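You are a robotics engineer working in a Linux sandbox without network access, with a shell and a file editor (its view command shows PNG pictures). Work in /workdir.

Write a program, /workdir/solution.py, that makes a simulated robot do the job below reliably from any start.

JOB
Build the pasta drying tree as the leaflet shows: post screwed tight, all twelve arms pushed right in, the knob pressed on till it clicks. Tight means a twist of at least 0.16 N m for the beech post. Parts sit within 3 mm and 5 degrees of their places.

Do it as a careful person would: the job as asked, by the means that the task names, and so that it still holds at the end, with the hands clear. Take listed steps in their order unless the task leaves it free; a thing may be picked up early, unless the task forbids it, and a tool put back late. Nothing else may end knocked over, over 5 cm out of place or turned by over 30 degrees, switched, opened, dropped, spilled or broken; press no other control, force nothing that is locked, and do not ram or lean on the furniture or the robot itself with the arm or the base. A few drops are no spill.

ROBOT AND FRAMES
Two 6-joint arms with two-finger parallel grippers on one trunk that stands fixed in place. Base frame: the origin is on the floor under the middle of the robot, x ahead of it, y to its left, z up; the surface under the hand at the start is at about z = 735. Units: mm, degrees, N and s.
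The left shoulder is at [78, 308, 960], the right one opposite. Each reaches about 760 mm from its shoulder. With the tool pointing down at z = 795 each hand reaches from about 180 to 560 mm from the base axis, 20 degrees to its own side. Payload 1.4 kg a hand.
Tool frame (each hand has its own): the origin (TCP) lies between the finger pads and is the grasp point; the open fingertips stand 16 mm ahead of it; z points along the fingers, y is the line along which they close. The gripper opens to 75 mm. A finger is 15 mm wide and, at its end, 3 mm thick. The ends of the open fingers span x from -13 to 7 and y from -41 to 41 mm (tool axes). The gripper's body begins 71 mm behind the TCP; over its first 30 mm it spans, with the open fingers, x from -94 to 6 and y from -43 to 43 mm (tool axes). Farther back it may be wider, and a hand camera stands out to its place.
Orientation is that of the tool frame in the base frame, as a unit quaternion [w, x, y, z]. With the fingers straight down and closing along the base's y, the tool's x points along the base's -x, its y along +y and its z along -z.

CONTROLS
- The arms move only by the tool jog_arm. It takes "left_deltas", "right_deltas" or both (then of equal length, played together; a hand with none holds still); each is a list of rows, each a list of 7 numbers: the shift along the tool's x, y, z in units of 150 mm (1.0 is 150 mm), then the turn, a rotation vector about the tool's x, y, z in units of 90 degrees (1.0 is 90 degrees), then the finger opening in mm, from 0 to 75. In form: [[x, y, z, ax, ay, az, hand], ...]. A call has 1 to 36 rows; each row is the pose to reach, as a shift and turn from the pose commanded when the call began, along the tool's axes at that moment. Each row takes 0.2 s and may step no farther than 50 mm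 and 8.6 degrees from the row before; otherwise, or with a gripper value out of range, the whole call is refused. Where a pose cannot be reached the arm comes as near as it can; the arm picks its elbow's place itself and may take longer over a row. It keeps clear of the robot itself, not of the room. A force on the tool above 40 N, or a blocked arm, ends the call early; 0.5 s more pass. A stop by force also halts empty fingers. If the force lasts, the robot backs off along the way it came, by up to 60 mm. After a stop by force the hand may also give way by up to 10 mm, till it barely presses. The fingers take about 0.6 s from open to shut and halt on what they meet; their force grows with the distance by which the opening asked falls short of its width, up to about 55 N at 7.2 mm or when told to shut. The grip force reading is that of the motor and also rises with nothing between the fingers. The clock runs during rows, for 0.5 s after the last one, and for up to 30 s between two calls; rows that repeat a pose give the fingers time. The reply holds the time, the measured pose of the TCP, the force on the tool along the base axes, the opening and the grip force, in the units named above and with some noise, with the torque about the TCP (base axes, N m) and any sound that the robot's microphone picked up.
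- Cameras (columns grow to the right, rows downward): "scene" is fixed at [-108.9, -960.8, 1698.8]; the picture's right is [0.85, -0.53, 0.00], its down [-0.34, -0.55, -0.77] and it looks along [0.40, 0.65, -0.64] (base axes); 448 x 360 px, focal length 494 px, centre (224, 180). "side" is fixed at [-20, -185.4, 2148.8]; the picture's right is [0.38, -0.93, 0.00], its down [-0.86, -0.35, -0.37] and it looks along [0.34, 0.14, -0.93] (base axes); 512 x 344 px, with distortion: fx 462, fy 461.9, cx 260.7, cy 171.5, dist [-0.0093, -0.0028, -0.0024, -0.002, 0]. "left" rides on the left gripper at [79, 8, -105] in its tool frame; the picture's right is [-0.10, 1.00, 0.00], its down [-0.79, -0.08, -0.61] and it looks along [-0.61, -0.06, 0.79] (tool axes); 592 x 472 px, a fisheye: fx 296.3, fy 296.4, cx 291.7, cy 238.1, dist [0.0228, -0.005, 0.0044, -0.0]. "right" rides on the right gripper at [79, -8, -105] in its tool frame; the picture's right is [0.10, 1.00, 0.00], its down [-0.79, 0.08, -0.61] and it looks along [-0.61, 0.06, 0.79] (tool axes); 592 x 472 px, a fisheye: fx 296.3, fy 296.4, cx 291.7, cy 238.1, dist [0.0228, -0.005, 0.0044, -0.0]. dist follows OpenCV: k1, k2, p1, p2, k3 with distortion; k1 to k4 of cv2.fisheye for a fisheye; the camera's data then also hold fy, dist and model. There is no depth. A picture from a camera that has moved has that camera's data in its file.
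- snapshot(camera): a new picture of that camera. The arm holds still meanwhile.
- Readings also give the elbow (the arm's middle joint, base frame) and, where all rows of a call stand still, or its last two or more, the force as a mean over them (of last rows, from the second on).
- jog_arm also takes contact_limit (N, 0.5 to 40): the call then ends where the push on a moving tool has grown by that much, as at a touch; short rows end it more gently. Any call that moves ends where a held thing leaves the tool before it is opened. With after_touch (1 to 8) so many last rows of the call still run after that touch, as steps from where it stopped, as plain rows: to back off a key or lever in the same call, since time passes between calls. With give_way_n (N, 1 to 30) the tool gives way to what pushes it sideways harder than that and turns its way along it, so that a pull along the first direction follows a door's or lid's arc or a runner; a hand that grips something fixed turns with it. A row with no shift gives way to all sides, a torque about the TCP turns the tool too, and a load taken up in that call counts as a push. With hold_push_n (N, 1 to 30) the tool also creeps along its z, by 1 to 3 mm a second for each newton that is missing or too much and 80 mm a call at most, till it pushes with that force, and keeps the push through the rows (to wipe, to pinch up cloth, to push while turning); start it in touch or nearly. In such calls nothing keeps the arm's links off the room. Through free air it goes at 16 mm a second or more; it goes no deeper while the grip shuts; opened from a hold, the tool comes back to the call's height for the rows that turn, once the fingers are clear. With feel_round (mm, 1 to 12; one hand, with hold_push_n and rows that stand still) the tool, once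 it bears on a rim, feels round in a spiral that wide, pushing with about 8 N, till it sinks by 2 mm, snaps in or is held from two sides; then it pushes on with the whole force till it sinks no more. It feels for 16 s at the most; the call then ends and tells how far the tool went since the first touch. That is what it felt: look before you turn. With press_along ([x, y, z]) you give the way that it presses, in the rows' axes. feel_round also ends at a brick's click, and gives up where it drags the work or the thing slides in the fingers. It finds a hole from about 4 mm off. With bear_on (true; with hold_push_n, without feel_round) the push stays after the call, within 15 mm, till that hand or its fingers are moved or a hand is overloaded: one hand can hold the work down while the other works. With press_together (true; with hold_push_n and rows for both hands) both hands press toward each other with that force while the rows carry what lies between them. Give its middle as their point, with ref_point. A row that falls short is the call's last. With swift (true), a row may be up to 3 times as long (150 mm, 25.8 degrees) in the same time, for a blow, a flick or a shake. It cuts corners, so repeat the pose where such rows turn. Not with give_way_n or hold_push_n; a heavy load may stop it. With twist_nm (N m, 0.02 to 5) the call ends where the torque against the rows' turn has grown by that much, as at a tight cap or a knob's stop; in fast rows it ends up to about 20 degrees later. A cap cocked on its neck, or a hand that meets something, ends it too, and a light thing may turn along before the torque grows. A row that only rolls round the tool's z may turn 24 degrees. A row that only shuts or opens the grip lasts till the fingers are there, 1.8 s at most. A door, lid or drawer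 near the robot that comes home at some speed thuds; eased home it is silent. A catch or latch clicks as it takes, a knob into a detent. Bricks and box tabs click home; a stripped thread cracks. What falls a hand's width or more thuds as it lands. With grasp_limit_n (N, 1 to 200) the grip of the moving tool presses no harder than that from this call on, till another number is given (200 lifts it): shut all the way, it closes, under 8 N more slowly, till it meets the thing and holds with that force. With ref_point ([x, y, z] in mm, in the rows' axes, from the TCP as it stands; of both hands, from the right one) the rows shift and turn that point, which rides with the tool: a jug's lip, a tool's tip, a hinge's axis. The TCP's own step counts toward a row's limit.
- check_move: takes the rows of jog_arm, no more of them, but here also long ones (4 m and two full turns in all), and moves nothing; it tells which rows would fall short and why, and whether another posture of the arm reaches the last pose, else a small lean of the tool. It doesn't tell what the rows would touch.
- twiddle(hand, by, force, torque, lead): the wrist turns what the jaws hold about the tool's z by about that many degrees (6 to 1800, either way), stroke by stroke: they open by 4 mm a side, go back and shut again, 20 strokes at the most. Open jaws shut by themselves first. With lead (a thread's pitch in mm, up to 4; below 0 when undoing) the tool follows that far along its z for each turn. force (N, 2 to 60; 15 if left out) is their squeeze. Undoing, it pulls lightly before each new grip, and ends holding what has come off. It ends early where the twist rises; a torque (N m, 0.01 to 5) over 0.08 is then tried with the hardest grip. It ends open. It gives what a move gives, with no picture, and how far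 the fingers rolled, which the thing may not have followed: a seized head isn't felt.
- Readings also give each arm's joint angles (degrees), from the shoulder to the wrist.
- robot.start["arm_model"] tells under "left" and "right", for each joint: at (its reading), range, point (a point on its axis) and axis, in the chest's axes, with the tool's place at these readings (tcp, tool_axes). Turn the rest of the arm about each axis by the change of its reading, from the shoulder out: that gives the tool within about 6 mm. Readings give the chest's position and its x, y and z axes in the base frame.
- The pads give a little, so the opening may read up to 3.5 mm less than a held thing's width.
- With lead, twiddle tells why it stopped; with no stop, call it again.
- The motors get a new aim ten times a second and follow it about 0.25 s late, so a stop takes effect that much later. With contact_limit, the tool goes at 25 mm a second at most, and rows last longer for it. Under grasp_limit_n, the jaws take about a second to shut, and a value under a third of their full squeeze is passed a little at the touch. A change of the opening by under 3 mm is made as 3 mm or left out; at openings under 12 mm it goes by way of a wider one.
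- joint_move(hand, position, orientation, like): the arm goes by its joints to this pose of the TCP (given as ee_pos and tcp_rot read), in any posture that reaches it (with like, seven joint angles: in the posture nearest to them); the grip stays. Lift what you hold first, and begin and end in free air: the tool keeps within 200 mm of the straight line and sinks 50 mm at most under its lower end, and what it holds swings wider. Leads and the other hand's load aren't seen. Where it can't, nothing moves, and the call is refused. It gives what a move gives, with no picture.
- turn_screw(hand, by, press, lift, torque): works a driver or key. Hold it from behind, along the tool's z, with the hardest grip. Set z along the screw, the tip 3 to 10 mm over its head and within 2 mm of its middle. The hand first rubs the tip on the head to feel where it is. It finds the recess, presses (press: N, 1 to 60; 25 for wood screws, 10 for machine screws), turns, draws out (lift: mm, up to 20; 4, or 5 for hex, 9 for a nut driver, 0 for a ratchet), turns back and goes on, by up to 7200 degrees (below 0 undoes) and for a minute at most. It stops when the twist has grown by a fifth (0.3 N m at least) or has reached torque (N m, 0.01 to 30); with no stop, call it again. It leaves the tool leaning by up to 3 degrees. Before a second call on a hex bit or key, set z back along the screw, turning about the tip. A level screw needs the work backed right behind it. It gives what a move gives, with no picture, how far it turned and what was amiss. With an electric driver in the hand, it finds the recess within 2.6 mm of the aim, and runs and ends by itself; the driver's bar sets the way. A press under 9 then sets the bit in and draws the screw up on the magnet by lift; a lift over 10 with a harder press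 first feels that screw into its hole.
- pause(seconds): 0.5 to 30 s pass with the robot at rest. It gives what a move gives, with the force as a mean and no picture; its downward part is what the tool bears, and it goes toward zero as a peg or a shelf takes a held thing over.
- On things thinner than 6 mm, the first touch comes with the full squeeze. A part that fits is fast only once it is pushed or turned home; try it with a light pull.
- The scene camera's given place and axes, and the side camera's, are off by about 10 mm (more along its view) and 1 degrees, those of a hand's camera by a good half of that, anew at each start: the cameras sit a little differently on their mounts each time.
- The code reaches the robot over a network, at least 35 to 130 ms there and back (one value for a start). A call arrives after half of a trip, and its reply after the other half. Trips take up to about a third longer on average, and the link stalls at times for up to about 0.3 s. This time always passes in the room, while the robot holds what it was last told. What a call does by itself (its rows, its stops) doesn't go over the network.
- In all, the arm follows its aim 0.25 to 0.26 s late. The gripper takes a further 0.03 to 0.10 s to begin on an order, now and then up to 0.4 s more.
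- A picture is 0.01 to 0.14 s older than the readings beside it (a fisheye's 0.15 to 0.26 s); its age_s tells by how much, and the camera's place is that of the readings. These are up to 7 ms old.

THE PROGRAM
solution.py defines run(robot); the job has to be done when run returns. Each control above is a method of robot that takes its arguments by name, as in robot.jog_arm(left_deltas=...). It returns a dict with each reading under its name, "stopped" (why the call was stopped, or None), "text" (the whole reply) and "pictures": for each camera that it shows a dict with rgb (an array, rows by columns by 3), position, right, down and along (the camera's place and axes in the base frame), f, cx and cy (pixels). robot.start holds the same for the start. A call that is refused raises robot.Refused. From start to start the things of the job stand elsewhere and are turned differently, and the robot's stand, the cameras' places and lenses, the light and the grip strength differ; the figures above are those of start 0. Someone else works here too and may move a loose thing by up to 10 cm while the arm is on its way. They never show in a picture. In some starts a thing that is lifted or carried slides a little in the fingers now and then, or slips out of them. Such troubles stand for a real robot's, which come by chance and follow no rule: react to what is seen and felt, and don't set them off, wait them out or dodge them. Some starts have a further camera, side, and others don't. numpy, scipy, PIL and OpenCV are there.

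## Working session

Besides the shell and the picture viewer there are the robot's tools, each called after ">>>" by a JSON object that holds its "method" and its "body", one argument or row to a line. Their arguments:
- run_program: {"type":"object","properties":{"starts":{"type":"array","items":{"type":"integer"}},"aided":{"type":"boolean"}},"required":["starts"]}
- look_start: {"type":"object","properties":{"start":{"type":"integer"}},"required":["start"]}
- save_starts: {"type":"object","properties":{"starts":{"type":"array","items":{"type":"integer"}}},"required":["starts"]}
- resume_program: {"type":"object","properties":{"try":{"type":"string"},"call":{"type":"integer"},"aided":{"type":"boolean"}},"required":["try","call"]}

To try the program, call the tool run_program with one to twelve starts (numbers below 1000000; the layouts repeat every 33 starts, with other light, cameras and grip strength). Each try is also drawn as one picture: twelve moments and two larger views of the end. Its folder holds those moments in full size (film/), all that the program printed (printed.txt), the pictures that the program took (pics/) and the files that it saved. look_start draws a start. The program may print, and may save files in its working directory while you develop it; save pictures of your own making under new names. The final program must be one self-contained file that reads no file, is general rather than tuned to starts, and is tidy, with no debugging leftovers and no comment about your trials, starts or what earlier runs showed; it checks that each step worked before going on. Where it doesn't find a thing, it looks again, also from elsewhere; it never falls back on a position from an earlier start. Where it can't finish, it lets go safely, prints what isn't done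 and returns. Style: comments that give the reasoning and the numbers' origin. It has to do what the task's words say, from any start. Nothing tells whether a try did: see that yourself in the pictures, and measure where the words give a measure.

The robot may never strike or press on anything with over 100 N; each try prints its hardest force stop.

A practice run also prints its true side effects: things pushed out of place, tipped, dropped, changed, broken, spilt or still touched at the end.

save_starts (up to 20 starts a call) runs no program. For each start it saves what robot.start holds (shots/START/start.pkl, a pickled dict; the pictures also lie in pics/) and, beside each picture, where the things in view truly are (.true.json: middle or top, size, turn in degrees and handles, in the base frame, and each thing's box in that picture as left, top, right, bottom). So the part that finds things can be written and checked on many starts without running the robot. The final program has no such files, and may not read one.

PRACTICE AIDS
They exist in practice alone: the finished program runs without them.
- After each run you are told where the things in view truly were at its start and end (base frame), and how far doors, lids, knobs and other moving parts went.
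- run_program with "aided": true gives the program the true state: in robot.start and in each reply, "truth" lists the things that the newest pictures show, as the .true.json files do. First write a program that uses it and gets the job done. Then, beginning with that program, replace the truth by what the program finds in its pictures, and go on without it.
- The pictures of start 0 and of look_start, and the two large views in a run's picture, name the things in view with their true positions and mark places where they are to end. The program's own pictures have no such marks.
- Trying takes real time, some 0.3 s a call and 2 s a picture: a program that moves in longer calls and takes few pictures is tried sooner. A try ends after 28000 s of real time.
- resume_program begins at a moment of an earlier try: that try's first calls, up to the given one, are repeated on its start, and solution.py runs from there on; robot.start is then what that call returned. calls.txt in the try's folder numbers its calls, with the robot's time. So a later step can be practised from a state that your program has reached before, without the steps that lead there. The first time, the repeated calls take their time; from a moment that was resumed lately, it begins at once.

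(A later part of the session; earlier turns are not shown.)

View /workdir/v/c1.png

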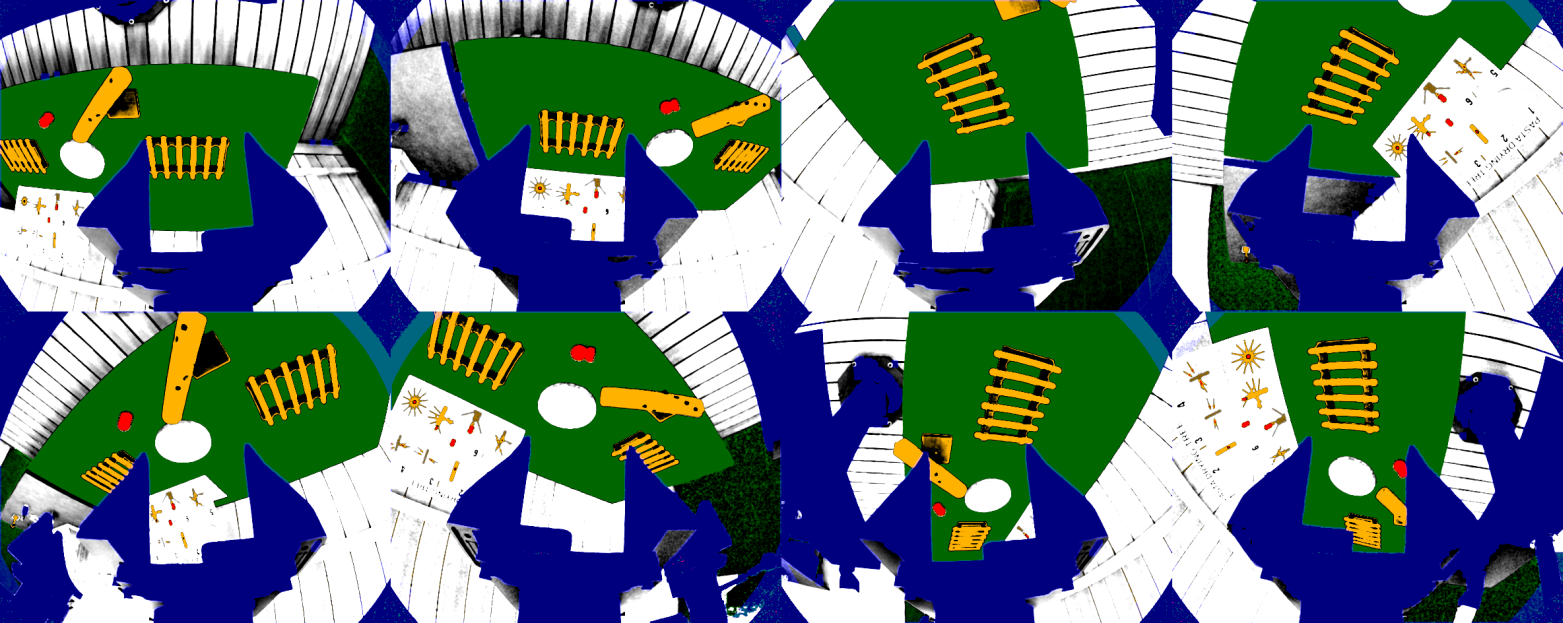

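```bash
cd /workdir && cat > t_dim.py <<'E'
import sys,t_survey as S
from t_survey import *
import multiprocessing as mp
cv2.setNumThreads(1)
def one(a):
    name,s=a; M=[]; g=S.__dict__
    g['dbg_see']=lambda view,thing,uv,fits,share,change,maha,res:M.append((thing.name,maha,np.median(abs(res[fits])) if fits.any() else 0,change[6]))
    def pic2(f):
        d=json.load(open(f[:-4]+'.json')); d['rgb']=np.array(Image.open(f).convert('RGB'))
        if name=='f+': d['f']*=1.005; d['fy']*=1.005
        if name=='f-': d['f']*=.995; d['fy']*=.995
        if name=='c-': d['cx']-=.5; d['cy']-=.5
        return d
    g['pic']=pic2
    L=dict(L149=149,L151=151).get(name,150); p=dict(p38_2=38.2).get(name,38)
    g['RACK']=[Solid("wood", np.array([-L / 2, y, 0]), np.array([L / 2, y, 0]), 6) for y in p * (np.arange(6) - 2.5)]
    tr,V=survey(f'runs/007_start{s}'); T={t['name']:t for t in truth(s)}; th={t.name:t for t in tr.things}
    return [sum(m[1] for m in M[-30:]),np.mean([m[2] for m in M if m[0]=='rack']),carry(th['post'].pose,125*Z)[2]-T['beech post']['centre'][2],carry(th['knob'].pose,22.5*Z)[2]-T['red top knob']['centre'][2],tr.arms[0].error[28]]+[np.mean([m[3] for m in M if m[0]==k]) for k in('rack','foot','post','knob')]
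with mp.Pool(2) as P:
  for name in sys.argv[1:]: print(name,np.mean(P.map(one,[(name,s) for s in (1,3,9,14,22,28)]),0).round(3).tolist())
E
OMP_NUM_THREADS=1 OPENBLAS_NUM_THREADS=1 python3 t_dim.py base f+ f- c- L149 L151 p38_2
```

```text
base [98.591, 0.185, -2.495, -2.192, -0.276, -0.055, -0.137, 0.213, 0.017]
f+ [103.828, 0.185, -2.381, -2.122, -0.28, -0.055, -0.148, 0.213, 0.02]
f- [100.321, 0.187, -2.585, -2.256, -0.27, -0.055, -0.127, 0.212, 0.012]
c- [99.469, 0.185, -2.52, -2.232, -0.276, -0.055, -0.139, 0.215, 0.017]
L149 [94.499, 0.179, -2.417, -2.081, -0.268, -0.049, -0.161, 0.204, 0.007]
L151 [107.416, 0.197, -2.554, -2.312, -0.283, -0.061, -0.114, 0.22, 0.024]
p38_2 [90.993, 0.178, -2.055, -1.938, -0.235, -0.059, -0.101, 0.2, 0.014]
```

```bash
cd /workdir && python3 - <<'E'
s=open('t_dim.py').read()
s=s.replace("    tr,V=survey(","    g['FOOT']=[upright('marble',0,float(name[1:3]) if name[0]=='H' else 20,float(name[4:]) if name[0]=='H' else 75)]\n    g['POST']=[upright('wood',0,float(name[1:4]) if name[0]=='P' else 240,22),upright('wood',240,250,5)]\n    if name=='free': g['LEVEL']=lambda s,t:np.array([s,s,5 if s==8 else .2,0.1,0.1,t])\n    tr,V=survey(").replace("tr.arms[0].error[28]]","th['foot'].pose[2,3]-735,tr.arms[0].error[28]]")
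open('t_dim.py','w').write(s)
E
OMP_NUM_THREADS=1 OPENBLAS_NUM_THREADS=1 python3 t_dim.py free H22_75 H24_75 H20_74 P238; python3 mont.py v/a.png 2 1 crop=100,100,900,620 v/s1_6.png v/s9_6.png
```

```text
free [155.064, 0.185, -2.599, -2.316, -1.366, -0.284, -0.057, -0.115, 0.21, 0.012]
H22_75 [142.534, 0.188, -2.847, -2.525, -4.245, -0.301, -0.045, -0.207, 0.228, 0.035]
H24_75 [162.304, 0.19, -3.124, -2.771, -2.914, -0.323, -0.032, -0.312, 0.253, 0.06]
H20_74 [164.56, 0.182, -2.342, -2.074, -0.85, -0.235, -0.078, 0.01, 0.178, -0.025]
P238 [159.597, 0.185, -2.435, -2.225, -1.267, -0.294, -0.055, -0.118, 0.207, 0.014]
```

View /workdir/v/a.png

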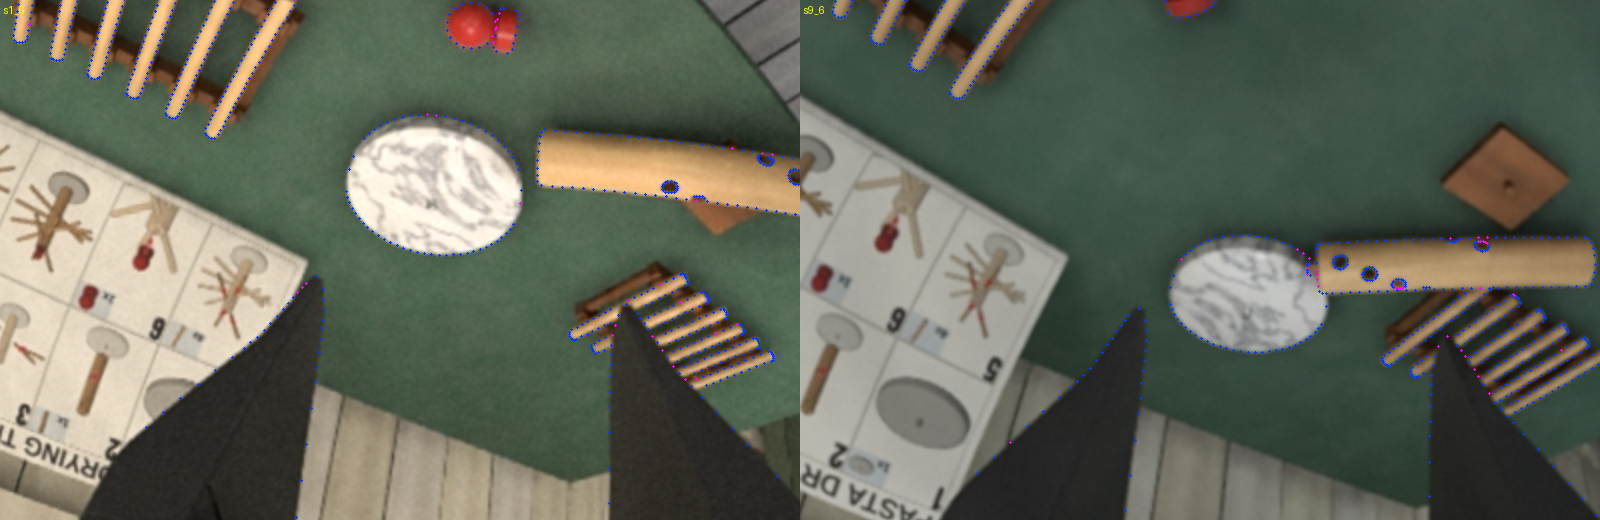

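```bash
cd /workdir && cat > src/p3_motion.py <<'E'


# ---------------------------------------------------------------- moving

# The hand as balls (x, y, z, radius) in the tool frame: a finger from its inner face, then the rest.
FINGER_BALLS = np.array([[2, 2, 13, 4], [-7, 2, 13, 4], [0, 3, 1, 5], [-15, 3, 0, 5], [0, 5, -15, 6],
                         [-15, 5, -15, 6], [-30, 5, -17, 6], [-4, 9, -35, 10], [-25, 9, -35, 10],
                         [-46, 8, -36, 9], [-8, 13, -56, 14], [-37, 13, -56, 14], [-64, 11, -58, 12]])
BODY_BALLS = np.array([[x, y, -92, 22] for x in (-15, -44, -73) for y in (-23, 23)]
                      + [[-88, y, -77, 8] for y in (-35, 0, 35)]
                      + [[-44, 0, -128, 44], [-44, 0, -166, 48], [79, 0, -105, 20], [52, 0, -118, 14],
                         [22, 0, -130, 16]])
CLUTTER_H = 13.0                                # the post's holder, the only low thing not tracked
LEAFLET_H = 290.0
TRAVEL, STEADY, GENTLE = 70.0, 20.0, 6.0        # mm a row of 0.2 s; a degree counts as 5 mm


def pointing(azimuth_, pitch, roll=0.0):
    """Tool axes for fingers that point down, raised by pitch towards this azimuth."""
    return spin(2, azimuth_) @ spin(1, -np.asarray(pitch)) @ TOOL_DOWN @ spin(2, roll)


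def backed(T, by):
    return T @ frame(p=-by * Z)


def combinations(*values):
    return [v.ravel() for v in np.meshgrid(*values, indexing="ij")]


def cell_of(points):
    index = np.rint((points[..., :2] - GRID[0, 0, :2]) / CELL).astype(int)
    return tuple(np.moveaxis(np.clip(index, 0, np.array(GRID.shape[:2]) - 1), -1, 0))


def distance_to(cells):
    return CELL * cv2.distanceTransform(np.uint8(~cells), cv2.DIST_L2, 5)


def paced(path, pace):
    """Rows along a dense joint path, each of at most pace, easing in and out."""
    tools = chain(1, path)[0]
    steps = np.maximum(norm(np.diff(place(tools), axis=0)), 5 * np.maximum(
        norm(rotvec(tools[1:, :3, :3] @ np.swapaxes(tools[:-1, :3, :3], 1, 2))),
        1.2 * abs(np.diff(path, axis=0)).max(1)))
    run = np.r_[0, np.cumsum(steps + 1e-6)]
    count = int(np.ceil(run[-1] / pace + (1.4 if pace > GENTLE else 0)))
    sizes = np.minimum(np.minimum(np.arange(1, count + 1) * 0.55, np.arange(count, 0, -1) * 0.45), 1)
    at = run[-1] * (np.cumsum(sizes) / sizes.sum() if pace > GENTLE else np.arange(1, count + 1) / count)
    return np.column_stack([np.interp(at, run, joint) for joint in path.T])


def through(stations, count=16):
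    return np.vstack([np.linspace(a, b, count) for a, b in zip(stations, stations[1:])])


class Rig(Tracker):
    """The robot's two arms among the things: moves in true space, and pictures."""

    def __init__(self, robot):
        super().__init__()
        self.robot = robot
        self.clutter = self.leaflet = np.full(GRID.shape[:2], 1e3)     # distances seen from above
        self.note(robot.start)
        for arm in self.arms:
            arm.told = arm.q

    def other(self, arm):
        return self.arms[arm is self.arms[0]]

    def held(self, arm):
        return [t for t in self.things if t.holder is arm]

    def note(self, reply):
        for arm in self.arms:
            if arm.name + "_ee_pos" in reply:
                w, x, y, z = reply[arm.name + "_tcp_rot"]
                arm.q = joints_for(arm.side, frame(Rotation.from_quat([x, y, z, w]).as_matrix(),
                                                   reply[arm.name + "_ee_pos"]))
                arm.width = reply[arm.name + "_gripper_width"]
                arm.force = np.array(reply[arm.name + "_force"])
        return reply

    # ---- room

    def balls(self, arm, q, width=None, load=True):
        """Centres and radii of balls that cover the hand, the forearm and what the hand holds."""
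        finger = FINGER_BALLS + [0, (arm.grip if width is None else width) / 2, 0, 0]
        hand = [finger, finger * [1, -1, 1, 1], BODY_BALLS]
        for thing in self.held(arm) if load else []:
            for _, a, b, r in thing.solids_at(thing.pose):
                run = np.linspace(a, b, 2 + int(norm(b - a) / 15))
                inset = np.clip(np.minimum(norm(run - a), norm(run - b)), 0.7 * r, r) if norm(b - a) else r
                hand.append(np.c_[run, inset * np.ones(len(run))])
        hand = np.vstack(hand)
        tool, points, _ = chain(arm.side, np.atleast_2d(q) + arm.bend(np.atleast_2d(q).mean(0)))
        links = [points[:, 3] + t * (points[:, k] - points[:, 3]) for k, t in ((4, 0.5), (2, 0), (2, 0.25), (2, 0.5))]
        centres = np.concatenate([carry(tool, hand[:, :3]), np.stack(links, 1)], 1)
        return carry(arm.base(), centres), np.r_[hand[:, 3], 48, 48, 40, 40]

    def clearance(self, arm, q, without=(), width=None, load=True, partner=True):
        """For each joint pose, the least distance to the table, the things and the other arm."""
        centres, radii = self.balls(arm, q, width, load)
        height, cells = centres[..., 2] - TABLE, cell_of(centres)
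        room = np.minimum.reduce([height, np.maximum(self.clutter[cells], height - CLUTTER_H),
                                  np.maximum(self.leaflet[cells], height - LEAFLET_H)])
        for _, a, b, r in self.solids(list(without) + self.held(arm), frames=True):
            length = norm(b - a)
            if length:
                run = (centres - a) @ unit(b - a)
                outside = np.stack([np.sqrt(np.maximum(norm(centres - a) ** 2 - run ** 2, 0)) - r,
                                    abs(run - length / 2) - length / 2])
                room = np.minimum(room, norm(np.moveaxis(np.maximum(outside, 0), 0, -1))
                                  + np.minimum(outside.max(0), 0))
            else:
                room = np.minimum(room, norm(centres - a) - r)
        if partner:
            theirs, sizes = self.balls(self.other(arm), self.other(arm).told, load=False)
            for centre, r in zip(theirs[0, ::2], sizes[::2]):
                room = np.minimum(room, norm(centres - centre) - r - 12)
        return (room - radii).min(1)

    def route(self, arm, goal, start=None, without=()):
        """A clear joint path: straight if it can be, else by the nearest of many random stations."""
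        start = arm.told if start is None else start
        ends = self.clearance(arm, np.array([start, goal]), without)
        spread = np.array([18, 16, 18, 25, 20, 25])
        tries = [[start, goal]]
        for size in np.linspace(0.3, 2, 120):
            count = 1 + (len(tries) % 2)
            lean = size * (spread * self.random.normal(size=(count, 6)) - [4, 12, 8, 0, 0, 0])
            stations = np.linspace(start, goal, count + 2)[1:-1] + lean
            tries.append([start, *np.clip(stations, LOWEST + [4, 4, 22, 4, 10, 4], HIGHEST - 10), goal])
        best = (-np.inf, None)
        for stations in tries:
            path = through(stations, 40 // (len(stations) - 1))
            # 20 mm is asked on the way, for cut corners and lag; near the ends only what they have.
            t = np.linspace(0, 1, len(path))
            wanted = np.minimum(20, np.minimum(ends[0] - 2 + 60 * t, ends[1] - 2 + 60 * (1 - t)))
            spare = (self.clearance(arm, path, without) - wanted).min()
            if spare >= 0:
                return path
            best = max(best, (spare, path), key=lambda found: found[0])
        dbg("route short by", best[0], ends)  #D
        if best[0] < -12:
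            raise GiveUp(f"no clear way for the {arm.name} arm")
        return best[1]

    def line(self, arm, goal, start=None, relative=False):
        """The joint path of a straight move of the true tool.

        With relative, the way from the measured pose is added to the told one, so that whatever
        friction and load hold the arm back by stays allowed for.
        """
        first = arm.q if relative else arm.told if start is None else start
        begin = arm.tool(first)
        twist = gap(begin, goal)
        count = 2 + int(max(norm(twist[:3]) / 25, norm(twist[3:]) / 10))
        path = np.array([arm.reading_for(nudged(begin, t * twist)) for t in np.linspace(0, 1, count)])
        return path + (arm.told - arm.q if relative else 0)

    # ---- calls

    def play(self, moves, **options):
        """Runs rows of joint readings with their openings, {arm: [(q, grip), ...]}; False if cut short."""
        moves = {arm: rows for arm, rows in moves.items() if rows}
        length, done = max(map(len, moves.values()), default=0), 0
        moves = {arm: rows + rows[-1:] * (length - len(rows)) for arm, rows in moves.items()}
        while done < length:
            deltas, count, swift = {}, min(36, length - done), False
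            for arm, rows in moves.items():
                tools = chain(arm.side, [arm.told] + [q for q, _ in rows[done:done + count]])[0]
                local = inv(tools[0]) @ tools[1:]
                turns, steps = rotvec(local[:, :3, :3]), inv(tools[:-1]) @ tools[1:]
                count = min(count, 1 + np.argmax(np.r_[norm(turns)[:-1] > 150, True]))
                swift |= norm(place(steps)).max() > 49 or norm(rotvec(steps[:, :3, :3])).max() > 8.4
                deltas[arm] = np.c_[place(local) / 150, turns / 90, [g for _, g in rows[done:done + len(local)]]]
            reply = self.note(self.robot.jog_arm(
                **{arm.name + "_deltas": rows[:count].tolist() for arm, rows in deltas.items()},
                **options, **({"swift": True} if swift else {})))
            done += count
            short = [key for key in reply if "out of reach" in key or "as far as" in key]
            for arm, rows in moves.items():
                arm.told, arm.grip = rows[done - 1]
                if reply["stopped"] or short or "hold_push_n" in options:
                    arm.told = arm.q
            dbg_play(self, moves, reply, count, options)  #D
            self.reply = reply
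            if reply["stopped"] or short:
                return False
        return True

    @staticmethod
    def rows(arm, path, pace, grip=None):
        return [(q, arm.grip if grip is None else grip) for q in paced(path, pace)]

    def still(self, arm, count=1, grip=None):
        return [(arm.told, arm.grip if grip is None else grip)] * count

    def travel(self, goals, grip=None, without=()):
        """Takes arms to joint readings by clear ways, and lets them come to rest."""
        for _ in range(3):
            moves = {arm: self.rows(arm, self.route(arm, q, without=without), TRAVEL, grip)
                     for arm, q in goals.items()}
            if self.play({arm: rows + rows[-1:] for arm, rows in moves.items()}):
                return
        raise GiveUp("an arm was stopped on its way")

    def glide(self, goals, pace=STEADY, relative=False, grip=None, **options):
        """Straight moves to true tool poses."""
        moves = {arm: self.rows(arm, self.line(arm, T, relative=relative), pace, grip)
                 for arm, T in goals.items()}
        return self.play({arm: rows + rows[-1:] for arm, rows in moves.items()}, **options)

    def settle(self, goals, within=0.7):
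        """Small moves till the measured poses are the wanted ones, whatever friction holds back."""
        for _ in range(3):
            off = {arm: gap(arm.tool(), T) for arm, T in goals.items()}
            late = {arm: T for arm, T in goals.items() if norm(off[arm] * [1, 1, 1, 1.5, 1.5, 1.5]) > within}
            if not late or not self.glide(late, GENTLE, relative=True):
                break

    def squeeze(self, openings, **options):
        """Opens or shuts the fingers; such a row lasts till they are there."""
        self.play({arm: self.still(arm, 2, grip) for arm, grip in openings.items()}, **options)

    def picture(self, arm):
        view = View(arm, self.robot.snapshot(camera=arm.name)["pictures"][arm.name])
        arm.q = view.q
        self.drift(arm, view.q)
        return view

    def look(self, arm, *things):
        """A picture, and how well each of these things fits it."""
        view = self.picture(arm)
        return view, [self.see(view, thing) for thing in things]

    def viewpoint(self, arm, target, back, pitches, across=None):
        """Joint readings that point the hand at a target from a free side, best across a given way."""
        turn, pitch, roll = combinations(np.arange(-180, 180, 15), pitches, (0, -45, 45, -90, 90))
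        tools = backed(frame(pointing(turn, pitch, roll), target), back)
        q = arm.rough_reading_for(tools)
        cost = norm(q - arm.told) / 8 + abs(roll) / 15 + 2 * np.maximum(0, 15 - leeway(q))
        if across is not None:
            cost += 25 * abs(heading(turn) @ unit(across * [1, 1, 0]))
        order = [i for i in np.argsort(cost)[:80] if leeway(q[i]) > 5]
        if not order:
            return None
        room = self.clearance(arm, q[order])
        best = np.argmin(cost[order] + np.where(room > 12, np.maximum(0, 35 - room), np.inf))
        return arm.reading_for(tools[order[best]]) if room[best] > 12 else None
E
python3 - <<'E'
s=open('/workdir/src/p2_vision.py').read()
s=s.replace('''    def solids(self, without=()):
        return [s for t in self.things if t.pose is not None and t not in without
                for s in t.solids_at(t.world())]''','''    def solids(self, without=(), frames=False):
        return [s for t in self.things if t.pose is not None and t not in without
                for s in t.solids_at(t.world(), frames)]''')
s=s.replace('''    def solids_at(self, pose):
        return [Solid(s.colour, carry(pose, s.a), carry(pose, s.b), s.r) for s in self.solids]''','''    def solids_at(self, pose, frames=False):
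        return [Solid(s.colour, carry(pose, s.a), carry(pose, s.b), s.r)
                for s in self.solids + self.frame * frames]''')
s=s.replace('''    def __init__(self, name, solids, slot=None):
        self.name, self.solids, self.slot = name, list(solids), slot''','''    def __init__(self, name, solids, slot=None, frame_=()):
        self.name, self.solids, self.slot = name, list(solids), slot
        self.frame = list(frame_)               # solids to keep clear of, which pictures are not fitted to''')
s=s.replace('''    def add(self, name, solids):
        thing = Thing(name, solids, len(self.P))''','''    def add(self, name, solids, frame_=()):
        thing = Thing(name, solids, len(self.P), frame_)''')
s=s.replace('''        for y in RACK_PITCH * (np.arange(6) - 2.5)]
''','''        for y in RACK_PITCH * (np.arange(6) - 2.5)]
RACK_RAILS = [Solid(None, np.array([x, -112, -7]), np.array([x, 112, -7]), 7) for x in (-50, 50)]
STUD = [upright(None, FOOT_H, FOOT_H + STUD_H, 4)]
HOLES = [(level, half) for level in range(6) for half in (0, 1)]
''')
s=s.replace('''    def solids(self, without=(), frames''','''    def tie(self, thing, view):
        """A thing found in one picture shares that picture's errors in place and azimuth."""
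        rows = slice(thing.slot, thing.slot + 6)
        S = self.influence(view, thing, place(thing.pose))[:6] * np.array([[1, 1, 0, 0, 0, 1]]).T
        S[:, rows] = 0
        F = np.eye(len(self.P))
        F[rows] -= S
        self.P = F @ self.P @ F.T

    def solids(self, without=(), frames''')
open('/workdir/src/p2_vision.py','w').write(s)
E
cat >> src/dev_head.py <<'E'
def dbg_play(rig, moves, reply, count, options):
    for arm in moves:
        dbg(f'play {arm.name[0]} rows={count} t={reply["time_s"]} at', place(arm.tool()).round(1), 'lag', gap(arm.tool(), arm.tool(arm.told)).round(1), 'F', arm.force, 'w', arm.width, options or '', reply['stopped'] or '', [(k, v) for k, v in reply.items() if not k.startswith(('left_', 'right_', 'chest', 'left j', 'right j')) and k not in ('stopped', 'text', 'time_s', 'pictures', 'truth')] or '')
import pickle as _pickle, io as _io, zlib as _zlib, base64 as _b64
class _Pk(_pickle.Pickler):
    def persistent_id(s, o):
        if isinstance(o, type) and globals().get(o.__name__) is o and o.__module__ == Thing.__module__: return o.__name__
        if o is DBG.get('robot'): return '_robot'
class _Un(_pickle.Unpickler):
    def persistent_load(s, k): return DBG['robot'] if k == '_robot' else globals()[k]
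def checkpoint(job, tag):
    b = _io.BytesIO(); _Pk(b).dump(job); open(f'ck_{DBG["n"]}_{tag}.bin', 'wb').write(_zlib.compress(b.getvalue())); dbg('CHECKPOINT', tag)
def restore(data):
    return _Un(_io.BytesIO(_zlib.decompress(data))).load()
E
cat > src/dev_tail.py <<'E'


# ---- development wrapper ----
import json as _json, time as _time, traceback as _tb
class _Rec:
    def __init__(s, robot):
        s._r = robot; s.Refused = robot.Refused; s.start = robot.start; s.t0 = _time.time()
        s._f = open('calls.jsonl', 'w'); s._w('start', {}, robot.start)
    def _w(s, name, kw, r):
        d = {k: v for k, v in r.items() if k != 'pictures'}
        d['pictures'] = {c: {k: v for k, v in p.items() if k != 'rgb'} for c, p in r.get('pictures', {}).items()}
        s._f.write(_json.dumps(dict(n=DBG['n'], name=name, kw=kw, r=d, real=round(_time.time() - s.t0, 1)), default=lambda o: o.tolist()) + '\n'); s._f.flush()
        if name == 'snapshot' and r.get('truth'):
            th = r['truth']; th = th['things'] if isinstance(th, dict) else th
            dbg('TRUTH', [(t['name'][-4:], *t['centre'], t['yaw'], t['tilt']) for t in th if t['name'] in ('marble foot', 'beech post', 'red top knob') or t['centre'][2] > 770])
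    def __getattr__(s, name):
        if name.startswith('__'): raise AttributeError(name)
        def call(**kw):
            DBG['n'] += 1
            try: r = getattr(s._r, name)(**kw)
            except s.Refused as e:
                s._w(name, kw, {'refused': str(e)}); raise
            s._w(name, kw, r); return r
        return call
_run = run
def run(robot):
    DBG['file'] = open('dbg.txt', 'w'); DBG['n'] = globals().get('FIRST_CALL', 0); DBG['robot'] = rec = _Rec(robot)
    try:
        job = restore(_b64.b64decode(STATE)) if 'STATE' in globals() else None
        if 'experiment' in globals(): experiment(job or Job(rec))
        elif job: job.finish()
        else: _run(rec)
    except Exception:
        dbg(_tb.format_exc()); print(_tb.format_exc()[-500:])
E
cat > build.py <<'E'
"""build.py [final] [exp=file.py] [ck=path.bin] [out=path]"""
import sys,re,base64,glob
a=dict(x.split('=') if '=' in x else (x,1) for x in sys.argv[1:])
P=[open(f).read() for f in sorted(glob.glob('/workdir/src/p[0-9]_*.py'))]
if 'final' in a:
    s=''.join(l for l in ''.join(P).splitlines(True) if not l.rstrip().endswith('#D'))
else:
    s=P[0]+open('/workdir/src/dev_head.py').read()+''.join(P[1:])
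    if 'exp' in a: s+='\n'+open(a['exp']).read()
    if 'ck' in a:
        f=glob.glob(a['ck'])[0]; n=int(f.split('ck_')[-1].split('_')[0]); s+=f'\nSTATE="{base64.b64encode(open(f,"rb").read()).decode()}"\nFIRST_CALL={n}\n'; print(f,n)
    s+=open('/workdir/src/dev_tail.py').read()
compile(s,'solution.py','exec'); open(a.get('out','/workdir/solution.py'),'w').write(s)
E
```

```text
(no output)
```

```bash
cd /workdir && cat > src/p4_job.py <<'E'


# ---------------------------------------------------------------- the job

# Joint readings from which the two cameras see the whole table from some 40 cm up. The wrist
# turns both ways between them, so that its errors can be told from the other joints'.
SURVEY = np.array([[-5, -5, 92, 86, 90, 0], [5, 12, 78, 72, 95, 75],
                   [30, 5, 85, 70, 90, 0], [-5, 10, 80, 78, 85, -80]], float)
HOVER = 60.0                                    # how far short of a grasp the hand stops to look


def level(shift, turn):
    """The spread of a thing that lies flat at a known height."""
    return np.array([shift, shift, 0.5, 0.1, 0.1, turn])


class Job(Rig):

    def __init__(self, robot):
        super().__init__(robot)
        self.racks = {arm: self.add("rack", RACK, RACK_RAILS) for arm in self.arms}
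        self.foot, self.post = self.add("foot", FOOT, STUD), self.add("post", POST)
        self.knob = self.add("knob", KNOB)
        self.steps = ["survey", "set_post", "screw_post"]

    # ---- finding

    def review(self, views, things):
        """Fits things to pictures taken before; True if each fits well in at least one."""
        best = np.zeros(len(things))
        for view in views:
            self.drift(view.arm, view.q)
            best = np.maximum(best, [self.see(view, thing) or 0 for thing in things])
        return bool((best > 0.7).all())

    def adopt(self, thing, guesses, views, spread):
        """Takes the likeliest of the guessed poses and fits it."""
        thing.pose = thing.holder = None
        if not guesses:
            return False
        self.put(thing, max(guesses, key=lambda pose: sum(v.likeness(thing, pose) for v in views)), spread)
        return self.review(views, [thing])

    def find_rack(self, arm, views):
        rack = self.racks[arm]
        pose, best = guess_rack([v for v in views if v.arm is arm], arm.side)
        if pose is None:
            return False
        self.put(rack, pose, level(4, 2))
        self.drift(arm, best.q)
        self.tie(rack, best)
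        return self.review(sorted((v for v in views if v.arm is arm), key=lambda v: norm(v.q - best.q)), [rack])

    def find_foot(self, views):
        return self.adopt(self.foot, guess_foot(views), views, level(8, 0.1))

    def find_post(self, views):
        post = self.post
        post.solids, post.holes = POST[:1], []
        found = self.adopt(post, guess_post(views, self.solids([post], frames=True)), views, [6, 6, 5, 2, 2, 2])
        post.solids, post.holes = list(POST), list(HOLES)
        if not found:
            return False
        pose, score = turned_to_holes(views, post.pose, HOLES, may_flip=post.pose[2, 2] < 0.5)
        self.put(post, pose, [3, 3, 3, 1, 1, 1])
        self.loosen(post, [0, 0, 2, 0, 0, 3], pose[:3, :3])
        return score > 0.8 and self.review(views, [post])

    def find_knob(self, views):
        return self.adopt(self.knob, guess_knob(views), views, [4, 4, 1, 3, 3, 10])

    def map_table(self, views):
        """Where the table is bare, where low things lie that are not tracked, and where the leaflet is."""
        self.bare = np.max([from_above([view], TABLE)["table"] for view in views], 0) > 0.6
        self.bare |= covered(self.solids(frames=True), 7)
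        other = cv2.morphologyEx(np.uint8(~self.bare), cv2.MORPH_OPEN, np.ones((3, 3))) > 0
        self.clutter = distance_to(other)
        # The leaflet leans away, so from here it covers the plane from its lower edge backwards.
        white = (from_above(views, TABLE)["marble"] > 0.5) & other & (GRID[..., 0] > 520)
        self.leaflet = distance_to(cv2.morphologyEx(np.uint8(white), cv2.MORPH_OPEN, np.ones((7, 7))) > 0)

    def survey(self):
        views = []
        for q in SURVEY:
            moves = {arm: self.rows(arm, through([arm.told, q]), TRAVEL) for arm in self.arms}
            self.play({arm: rows + rows[-1:] for arm, rows in moves.items()})
            for arm in self.arms:
                views.append(self.picture(arm))
                self.see_fingers(views[-1])
        found = [self.find_rack(arm, views) for arm in self.arms]
        self.review(views, list(self.racks.values()))
        found += [self.find_foot(views), self.find_post(views), self.find_knob(views)]
        if not all(found):
            raise GiveUp(f"not all parts found {found}")
        self.review(views, self.things)
        self.map_table(views)

    # ---- taking and placing

    def scene(self, *first):
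        """The things worth fitting to a picture, these ones first."""
        return list(first) + [t for t in self.things if t.pose is not None and not t.holder and t not in first]

    def take(self, arm, thing, grasp, width, opening):
        """Grips a thing with the tool at grasp in its frame; False if it was not there to be had."""
        self.travel({arm: arm.reading_for(backed(thing.pose @ grasp, HOVER))}, opening)
        self.loosen(thing, [1, 1, 0.2, 0.2, 0.2, 0.5])
        _, (fit, *_) = self.look(arm, *self.scene(thing))
        if not fit or fit < 0.5:
            return False
        goal = thing.pose @ grasp
        path = np.vstack([self.line(arm, backed(goal, HOVER / 2)),
                          self.line(arm, goal, arm.reading_for(backed(goal, HOVER / 2)))])
        rows = self.rows(arm, path, STEADY)
        self.play({arm: rows + rows[-1:]})
        self.settle({arm: goal}, 2)
        pose = inv(arm.tool()) @ thing.pose
        self.squeeze({arm: 0})
        if abs(arm.width + 1 - width) > 3:
            return False
        self.put(thing, arm.tool() @ pose, [1, 1, 1, 1, 1, 1], arm)
        return True

    def stroke_range(self, arm, grasp, at):
        """The widest run of azimuths, clockwise, in which the hand can hold the post upright at a place."""
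        turns = np.arange(270, -271, -10)
        q = arm.rough_reading_for(frame(spin(2, turns), at) @ grasp)
        good = leeway(q) > 8
        if good.any():
            good[good] = self.clearance(arm, q[good], [self.post], 75, load=False, partner=False) > 8
        best, begin = (0, 0), 0
        for i in range(1, len(turns)):
            if not (good[i] and good[i - 1] and abs(q[i] - q[i - 1]).max() < 25):
                begin = i
            best = max(best, (turns[begin] - turns[i], turns[begin]))
        return best

    def plan_post(self, seat):
        """The arm and the grasp (in the post's frame) that can both pick the post up and screw it on."""
        plans = []
        for arm in self.arms:
            for height, lean, flip in zip(*combinations((80, 115), (18, 5, -10), (0, 180))):
                grasp = backed(frame(pointing(0, 90 - lean, flip), height * Z), 4)
                span = self.stroke_range(arm, grasp, seat)[0]
                grasps = frame(spin(2, np.arange(0, 360, 10))) @ grasp
                tools = self.post.pose @ grasps
                q, before = arm.rough_reading_for(tools), arm.rough_reading_for(backed(tools, HOVER))
                slack = np.minimum(leeway(q), leeway(before))
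                good = (slack > 4) & (tools[:, 2, 2] < (0.2 if self.post.pose[2, 2] > 0.5 else -0.5))
                if span < 40 or not good.any():
                    continue
                room = np.minimum(*(self.clearance(arm, at[good], [self.post], 66, partner=False) for at in (q, before)))
                score = (min(span, 120) / 6 + np.minimum(slack[good], 20) + 4 * np.minimum(room, 6)
                         - 12 * tools[good, 2, 2] - flip / 18 + lean / 4)
                plans.append((score.max(), arm, grasps[good][score.argmax()], (height, lean, flip, span, room[score.argmax()], slack[good][score.argmax()])))
        if not plans:
            raise GiveUp("the post is out of reach")
        dbg("post plan", [(p[0], p[1].name, p[3]) for p in [max(plans, key=lambda plan: plan[0])]])  #D
        return max(plans, key=lambda plan: plan[0])[1:3]

    def set_post(self):
        seat = carry(self.foot.pose, FOOT_H * Z)
        arm, grasp = self.plan_post(seat)
        if not self.take(arm, self.post, grasp, 2 * POST_R, 66):
            raise GiveUp("post not taken")
        self.glide({arm: shifted(arm.tool(), 50 * Z)}, relative=True)
        self.look(arm, self.post)
        # Upright over the stud, as far anticlockwise as the arm can go.
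        level_grasp = inv(self.post.pose)
        level_grasp = frame(spin(2, -azimuth(level_grasp[:3, 2]))) @ level_grasp
        span, begin = self.stroke_range(arm, level_grasp, seat)
        begin -= max(0, span - 120) / 2
        over = frame(spin(2, begin), seat + (STUD_H + 20) * Z) @ level_grasp
        self.travel({arm: arm.reading_for(over)})
        helper = self.other(arm)
        q = self.viewpoint(helper, seat + 45 * Z, 110, (40, 55), over[:3, 2])
        if q is not None:
            self.travel({helper: q}, 75)
        self.loosen(self.post, [1, 1, 1, 1, 1, 1])
        for lift in (6, 4, 4):
            for a in (arm, helper):
                self.look(a, self.foot, self.post)
            now = self.post.world()
            goal = along(self.foot.pose[:3, 2], carry(self.foot.pose, (FOOT_H + STUD_H + lift) * Z), now[:3, 0])
            off = gap(now, goal)
            dbg("post off", off)  #D
            if norm(off[:2]) < 0.7 and norm(off[3:]) < 0.7 and off[2] > -3:
                break
            self.glide({arm: goal @ inv(self.post.pose)}, GENTLE, relative=True)
            self.settle({arm: goal @ inv(self.post.pose)})
        self.worker, self.span = arm, min(span, 120)

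    def screw_post(self):
        arm = self.worker
        helper = self.other(arm)
        for down in (8, 8, 6):
            self.glide({arm: shifted(arm.tool(), -down * Z)}, 3, relative=True)
            dbg("post over foot", (inv(self.foot.pose) @ self.post.world())[:3, 3])  #D
            if arm.tool()[2, 3] - arm.tool(arm.told)[2, 3] > 6:
                break
        for a in (arm, helper):
            self.look(a, self.foot, self.post)
        dbg("post over foot", (inv(self.foot.pose) @ self.post.world())[:3, 3])  #D

    def finish(self):
        while self.steps:
            getattr(self, self.steps[0])()
            self.steps.pop(0)
            checkpoint(self, self.steps[0] if self.steps else "end")  #D


def run(robot):
    Job(robot).finish()
E
cat > replay.py <<'E'
"""replay.py rundir [exp=..] [ck=..]: runs the current sources on a try's recorded replies (draws the fits into v/)"""
import sys,json,glob,subprocess,os,numpy as np,cv2
from PIL import Image
def load(d,extra=()):
    subprocess.run(['python3','/workdir/build.py','out=/tmp/dev_sol.py',*extra],check=True)
    g={'__name__':'sol'}; exec(compile(open('/tmp/dev_sol.py').read(),'/tmp/dev_sol.py','exec'),g); return g
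class Done(BaseException): pass
class Fake:
    class Refused(Exception): pass
    def __init__(s,d,first=0):
        s.L=[json.loads(l) for l in open(d+'/calls.jsonl')]; s.P={}
        for f in sorted(glob.glob(d+'/pics/*t.json')): s.P.setdefault(tuple(json.load(open(f))['position']),[]).append(f[:-5]+'.png')
        s.start=s.L[0]['r']; s.L=[l for l in s.L[1:] if l['n']>first]
    def __getattr__(s,name):
        if name.startswith('__'): raise AttributeError(name)
        def call(**kw):
            if not s.L or s.L[0]['name']!=name: raise Done(f'{name} vs {s.L[0]["name"] if s.L else None}')
            r=s.L.pop(0)['r']
            for c,p in r.get('pictures',{}).items():
                fs=s.P[tuple(p['position'])]; p['rgb']=np.array(Image.open(fs.pop(0) if len(fs)>1 else fs[0]).convert('RGB'))
            return r
        return call
def drawer(g,tag=''):
    D={}
    def draw(v,t,uv,fits):
        n=getattr(v,'n',None) or g['DBG']['n']; v.n=n
        if n not in D: D[n]=cv2.resize(v.rgb.astype(np.uint8),None,fx=2,fy=2,interpolation=cv2.INTER_CUBIC)
        for q,f in zip(uv,fits): cv2.circle(D[n],tuple((q*2+.5).round().astype(int)),1,(0,60,255) if f else (255,0,255),-1)
    g['DBG']['draw']=draw
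    return lambda:[Image.fromarray(im).save(f'/workdir/v/r{tag}{n}.png') for n,im in D.items()]
if __name__=='__main__':
    d=os.path.abspath(glob.glob(sys.argv[1])[0]); g=load(d,sys.argv[2:]); os.makedirs('/tmp/rp',exist_ok=True); os.chdir('/tmp/rp'); save=drawer(g)
    try: g['run'](Fake(d,g.get('FIRST_CALL',0)))
    except Done as e: print('replay ended:',e)
    save()
E
cat > fakebot.py <<'E'
"""plans on recorded survey pictures with a perfect arm, to catch plain errors"""
from replay import *
import pickle
class Plain:
    class Refused(Exception): pass
    def __init__(s,g,d):
        s.g=g; s.start=json.loads(open(d+'/calls.jsonl').readline())['r']; s.F=sorted(glob.glob(d+'/pics/*.png'))[4:12]; s.t=0; s.T={}; s.w={'left':75,'right':75}
        for h in s.w: w=s.start[h+'_tcp_rot']; s.T[h]=g['frame'](g['Rotation'].from_quat(w[1:]+w[:1]).as_matrix(),s.start[h+'_ee_pos'])
    def snapshot(s,camera):
        if not s.F: raise Done('no more pictures')
        f=s.F.pop(0); p=json.load(open(f[:-4]+'.json')); p['rgb']=np.array(Image.open(f).convert('RGB')); return dict(pictures={camera:p})
    def jog_arm(s,**kw):
        g=s.g; r=dict(stopped=None)
        for h in s.w:
            if h+'_deltas' in kw:
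                x=np.array(kw[h+'_deltas'][-1]); s.T[h]=s.T[h]@g['frame'](g['rot'](x[3:6]*90),x[:3]*150); s.w[h]=x[6]; n=len(kw[h+'_deltas'])
            q=g['Rotation'].from_matrix(s.T[h][:3,:3]).as_quat(); r.update({h+'_ee_pos':s.T[h][:3,3].tolist(),h+'_tcp_rot':[q[3],*q[:3]],h+'_gripper_width':s.w[h],h+'_force':[0,0,0]})
        s.t+=.2*n+.5; r['time_s']=s.t; return r
if __name__=='__main__':
    g=load(None); os.makedirs('/tmp/rp',exist_ok=True); os.chdir('/tmp/rp')
    for s in sys.argv[1:]:
        try: g['run'](Plain(g,f'/workdir/runs/007_start{s}'))
        except Done as e: pass
        os.system(f"echo {s}; grep -v '  see' dbg.txt | grep 'plan\|route\|Error' | cut -c1-200; tail -1 dbg.txt | cut -c1-150")
E
time python3 fakebot.py 1 3 5 8 9 10 14 15 22 28 29 32 2>&1 | grep -v Warn
```

```text
  os.system(f"echo {s}; grep -v '  see' dbg.txt | grep 'plan\|route\|Error' | cut -c1-200; tail -1 dbg.txt | cut -c1-150")
Traceback (most recent call last):
  File "/workdir/fakebot.py", line 22, in <module>
    try: g['run'](Plain(g,f'/workdir/runs/007_start{s}'))
         ~~~~~~~~^^^^^^^^^^^^^^^^^^^^^^^^^^^^^^^^^^^^^^^^
  File "/tmp/dev_sol.py", line 1318, in run
    DBG['file'] = open('dbg.txt', 'w'); DBG['n'] = globals().get('FIRST_CALL', 0); DBG['robot'] = rec = _Rec(robot)
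                                                                                                        ~~~~^^^^^^^
  File "/tmp/dev_sol.py", line 1299, in __init__
    s._f = open('calls.jsonl', 'w'); s._w('start', {}, robot.start)
                                     ~~~~^^^^^^^^^^^^^^^^^^^^^^^^^^
  File "/tmp/dev_sol.py", line 1302, in _w
    d['pictures'] = {c: {k: v for k, v in p.items() if k != 'rgb'} for c, p in r.get('pictures', {}).items()}
                                          ^^^^^^^
AttributeError: 'list' object has no attribute 'items'
real	0m1.199s
user	0m0.560s
sys	0m0.170s
```

```bash
cd /workdir && sed -i "s/\['r'\]; s.F=sorted/['r']; s.start['pictures']={}; s.F=sorted/; s/grep 'plan\\\\|route\\\\|Error'/grep -E 'plan|route|Error'/" fakebot.py && time python3 fakebot.py 1 3 5 8 9 10 14 15 22 28 29 32 2>&1 | tail -50
```

```text
[13] play r rows=10 t=11.5 at [381.2  88.7 827. ] lag [ 0. -0.  0. -0. -0.  0.] F [0 0 0] w 66.0   
3
[12] post plan [(69.19581647171651, 'left', (115, 5, 0, 120, 3.99602805735708, 32.252981884687834))]
[13] play l rows=13 t=12.299999999999999 at [337.1  70.  819. ] lag [-0.  0.  0.  0.  0. -0.] F [0 0 0] w 66.0   
5
[12] post plan [(70.63861747689344, 'right', (115, 18, 0, 110, 39.59796514030995, 20.178226411199205))]
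[13] play r rows=11 t=11.7 at [332.7 113.8 879.9] lag [-0. -0.  0.  0.  0.  0.] F [0 0 0] w 66.0   
8
    arm, grasp = self.plan_post(seat)
  File "/tmp/dev_sol.py", line 1235, in plan_post

9
[12] post plan [(33.722881738192946, 'left', (115, 5, 0, 120, -4.74795197789984, 19.66251482457814))]
[13] play l rows=9 t=11.100000000000001 at [446.7 101.8 818.4] lag [ 0.  0. -0. -0. -0. -0.] F [0 0 0] w 66.0   
10
[12] post plan [(50.256493792834995, 'left', (115, 18, 0, 110, -1.0, 32.088274729151486))]
[13] play l rows=6 t=10.5 at [436.3 292.  815.6] lag [ 0. -0.  0.  0.  0. -0.] F [0 0 0] w 66.0   
14
[12] post plan [(35.28404021206032, 'left', (115, 18, 0, 110, -3.3983792601043206, 14.789847867052188))]
[14] play l rows=3 t=13.799999999999999 at [308.8 190.2 815. ] lag [ 0. -0.  0.  0. -0. -0.] F [0 0 0] w 66.0   
15
[12] post plan [(68.63232185676648, 'left', (115, 5, 0, 120, 3.8593725363357407, 21.912957419994925))]
[13] play l rows=14 t=12.3 at [408.   82.3 830.3] lag [ 0.  0.  0.  0. -0. -0.] F [0 0 0] w 66.0   
22
[12] post plan [(60.73288452205941, 'right', (115, 18, 0, 100, 2.0, 23.14704205488347))]
[13] play r rows=9 t=11.100000000000001 at [278.2 -69.3 825.4] lag [ 0. -0. -0. -0.  0.  0.] F [0 0 0] w 66.0   
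28
[12] post plan [(56.88490833408534, 'left', (115, 5, 0, 120, 0.9263674087752634, 30.460491799257653))]
[13] play l rows=16 t=13.100000000000001 at [342.6 -71.  819.1] lag [-0.  0. -0.  0.  0. -0.] F [0 0 0] w 66.0   
29
[12] post plan [(-11.11984111529374, 'right', (115, 5, 0, 120, -13.469227607242715, 13.870283937042828))]
[13] play r rows=14 t=12.100000000000001 at [508.8  71.4 803.5] lag [ 0.  0. -0.  0. -0.  0.] F [0 0 0] w 66.0   
32
[12] post plan [(40.83831285179457, 'left', (115, 5, 0, 120, -2.1120136968040555, 16.157156857278608))]
[13] play l rows=10 t=11.5 at [472.3 213.6 823.5] lag [ 0. -0.  0. -0. -0. -0.] F [0 0 0] w 66.0   
se: _run(rec)
          ~~~~^^^^^
  File "/tmp/dev_sol.py", line 1291, in run
    Job(robot).finish()
    ~~~~~~~~~~~~~~~~~^^
  File "/tmp/dev_sol.py", line 1285, in finish
    getattr(self, self.steps[0])()
    ~~~~~~~~~~~~~~~~~~~~~~~~~~~~^^
  File "/tmp/dev_sol.py", line 1241, in set_post
    arm, grasp = self.plan_post(seat)
                 ~~~~~~~~~~~~~~^^^^^^
  File "/tmp/dev_sol.py", line 1235, in plan_post
    raise GiveUp("the post is out of reach")
sol.GiveUp: the post is out of reach

real	1m23.403s
user	1m19.522s
sys	0m3.536s
```

```bash
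cd /workdir && cat > e1.py <<'E'
def arc(job, arm, centre, angle, sink=0.0, start=None):
    T = arm.tool(arm.told if start is None else start)
    return np.array([arm.reading_for(shifted(swung(T, centre, t * angle * Z), -t * sink * Z)) for t in np.linspace(0, 1, 2 + int(abs(angle) / 5))])
def experiment(job):
    job.finish()
    arm = job.worker; helper = job.other(arm); c = place(job.foot.pose)
    job.play({helper: job.rows(helper, job.line(helper, backed(helper.tool(), 90)), STEADY)})
    for k in range(6):
        dbg('stroke', k)
        job.play({arm: job.rows(arm, arc(job, arm, c, -90), 40)})
        dbg('torque', job.reply[arm.name + '_wrist_torque'])
        job.robot.snapshot(camera=helper.name)
        job.play({arm: job.still(arm, 2, 62) + job.rows(arm, arc(job, arm, c, 90), 60, 62) })
        job.squeeze({arm: 0})
        checkpoint(job, f'stroke{k}')
E
python3 build.py exp=e1.py
```

```text
(no output)
```

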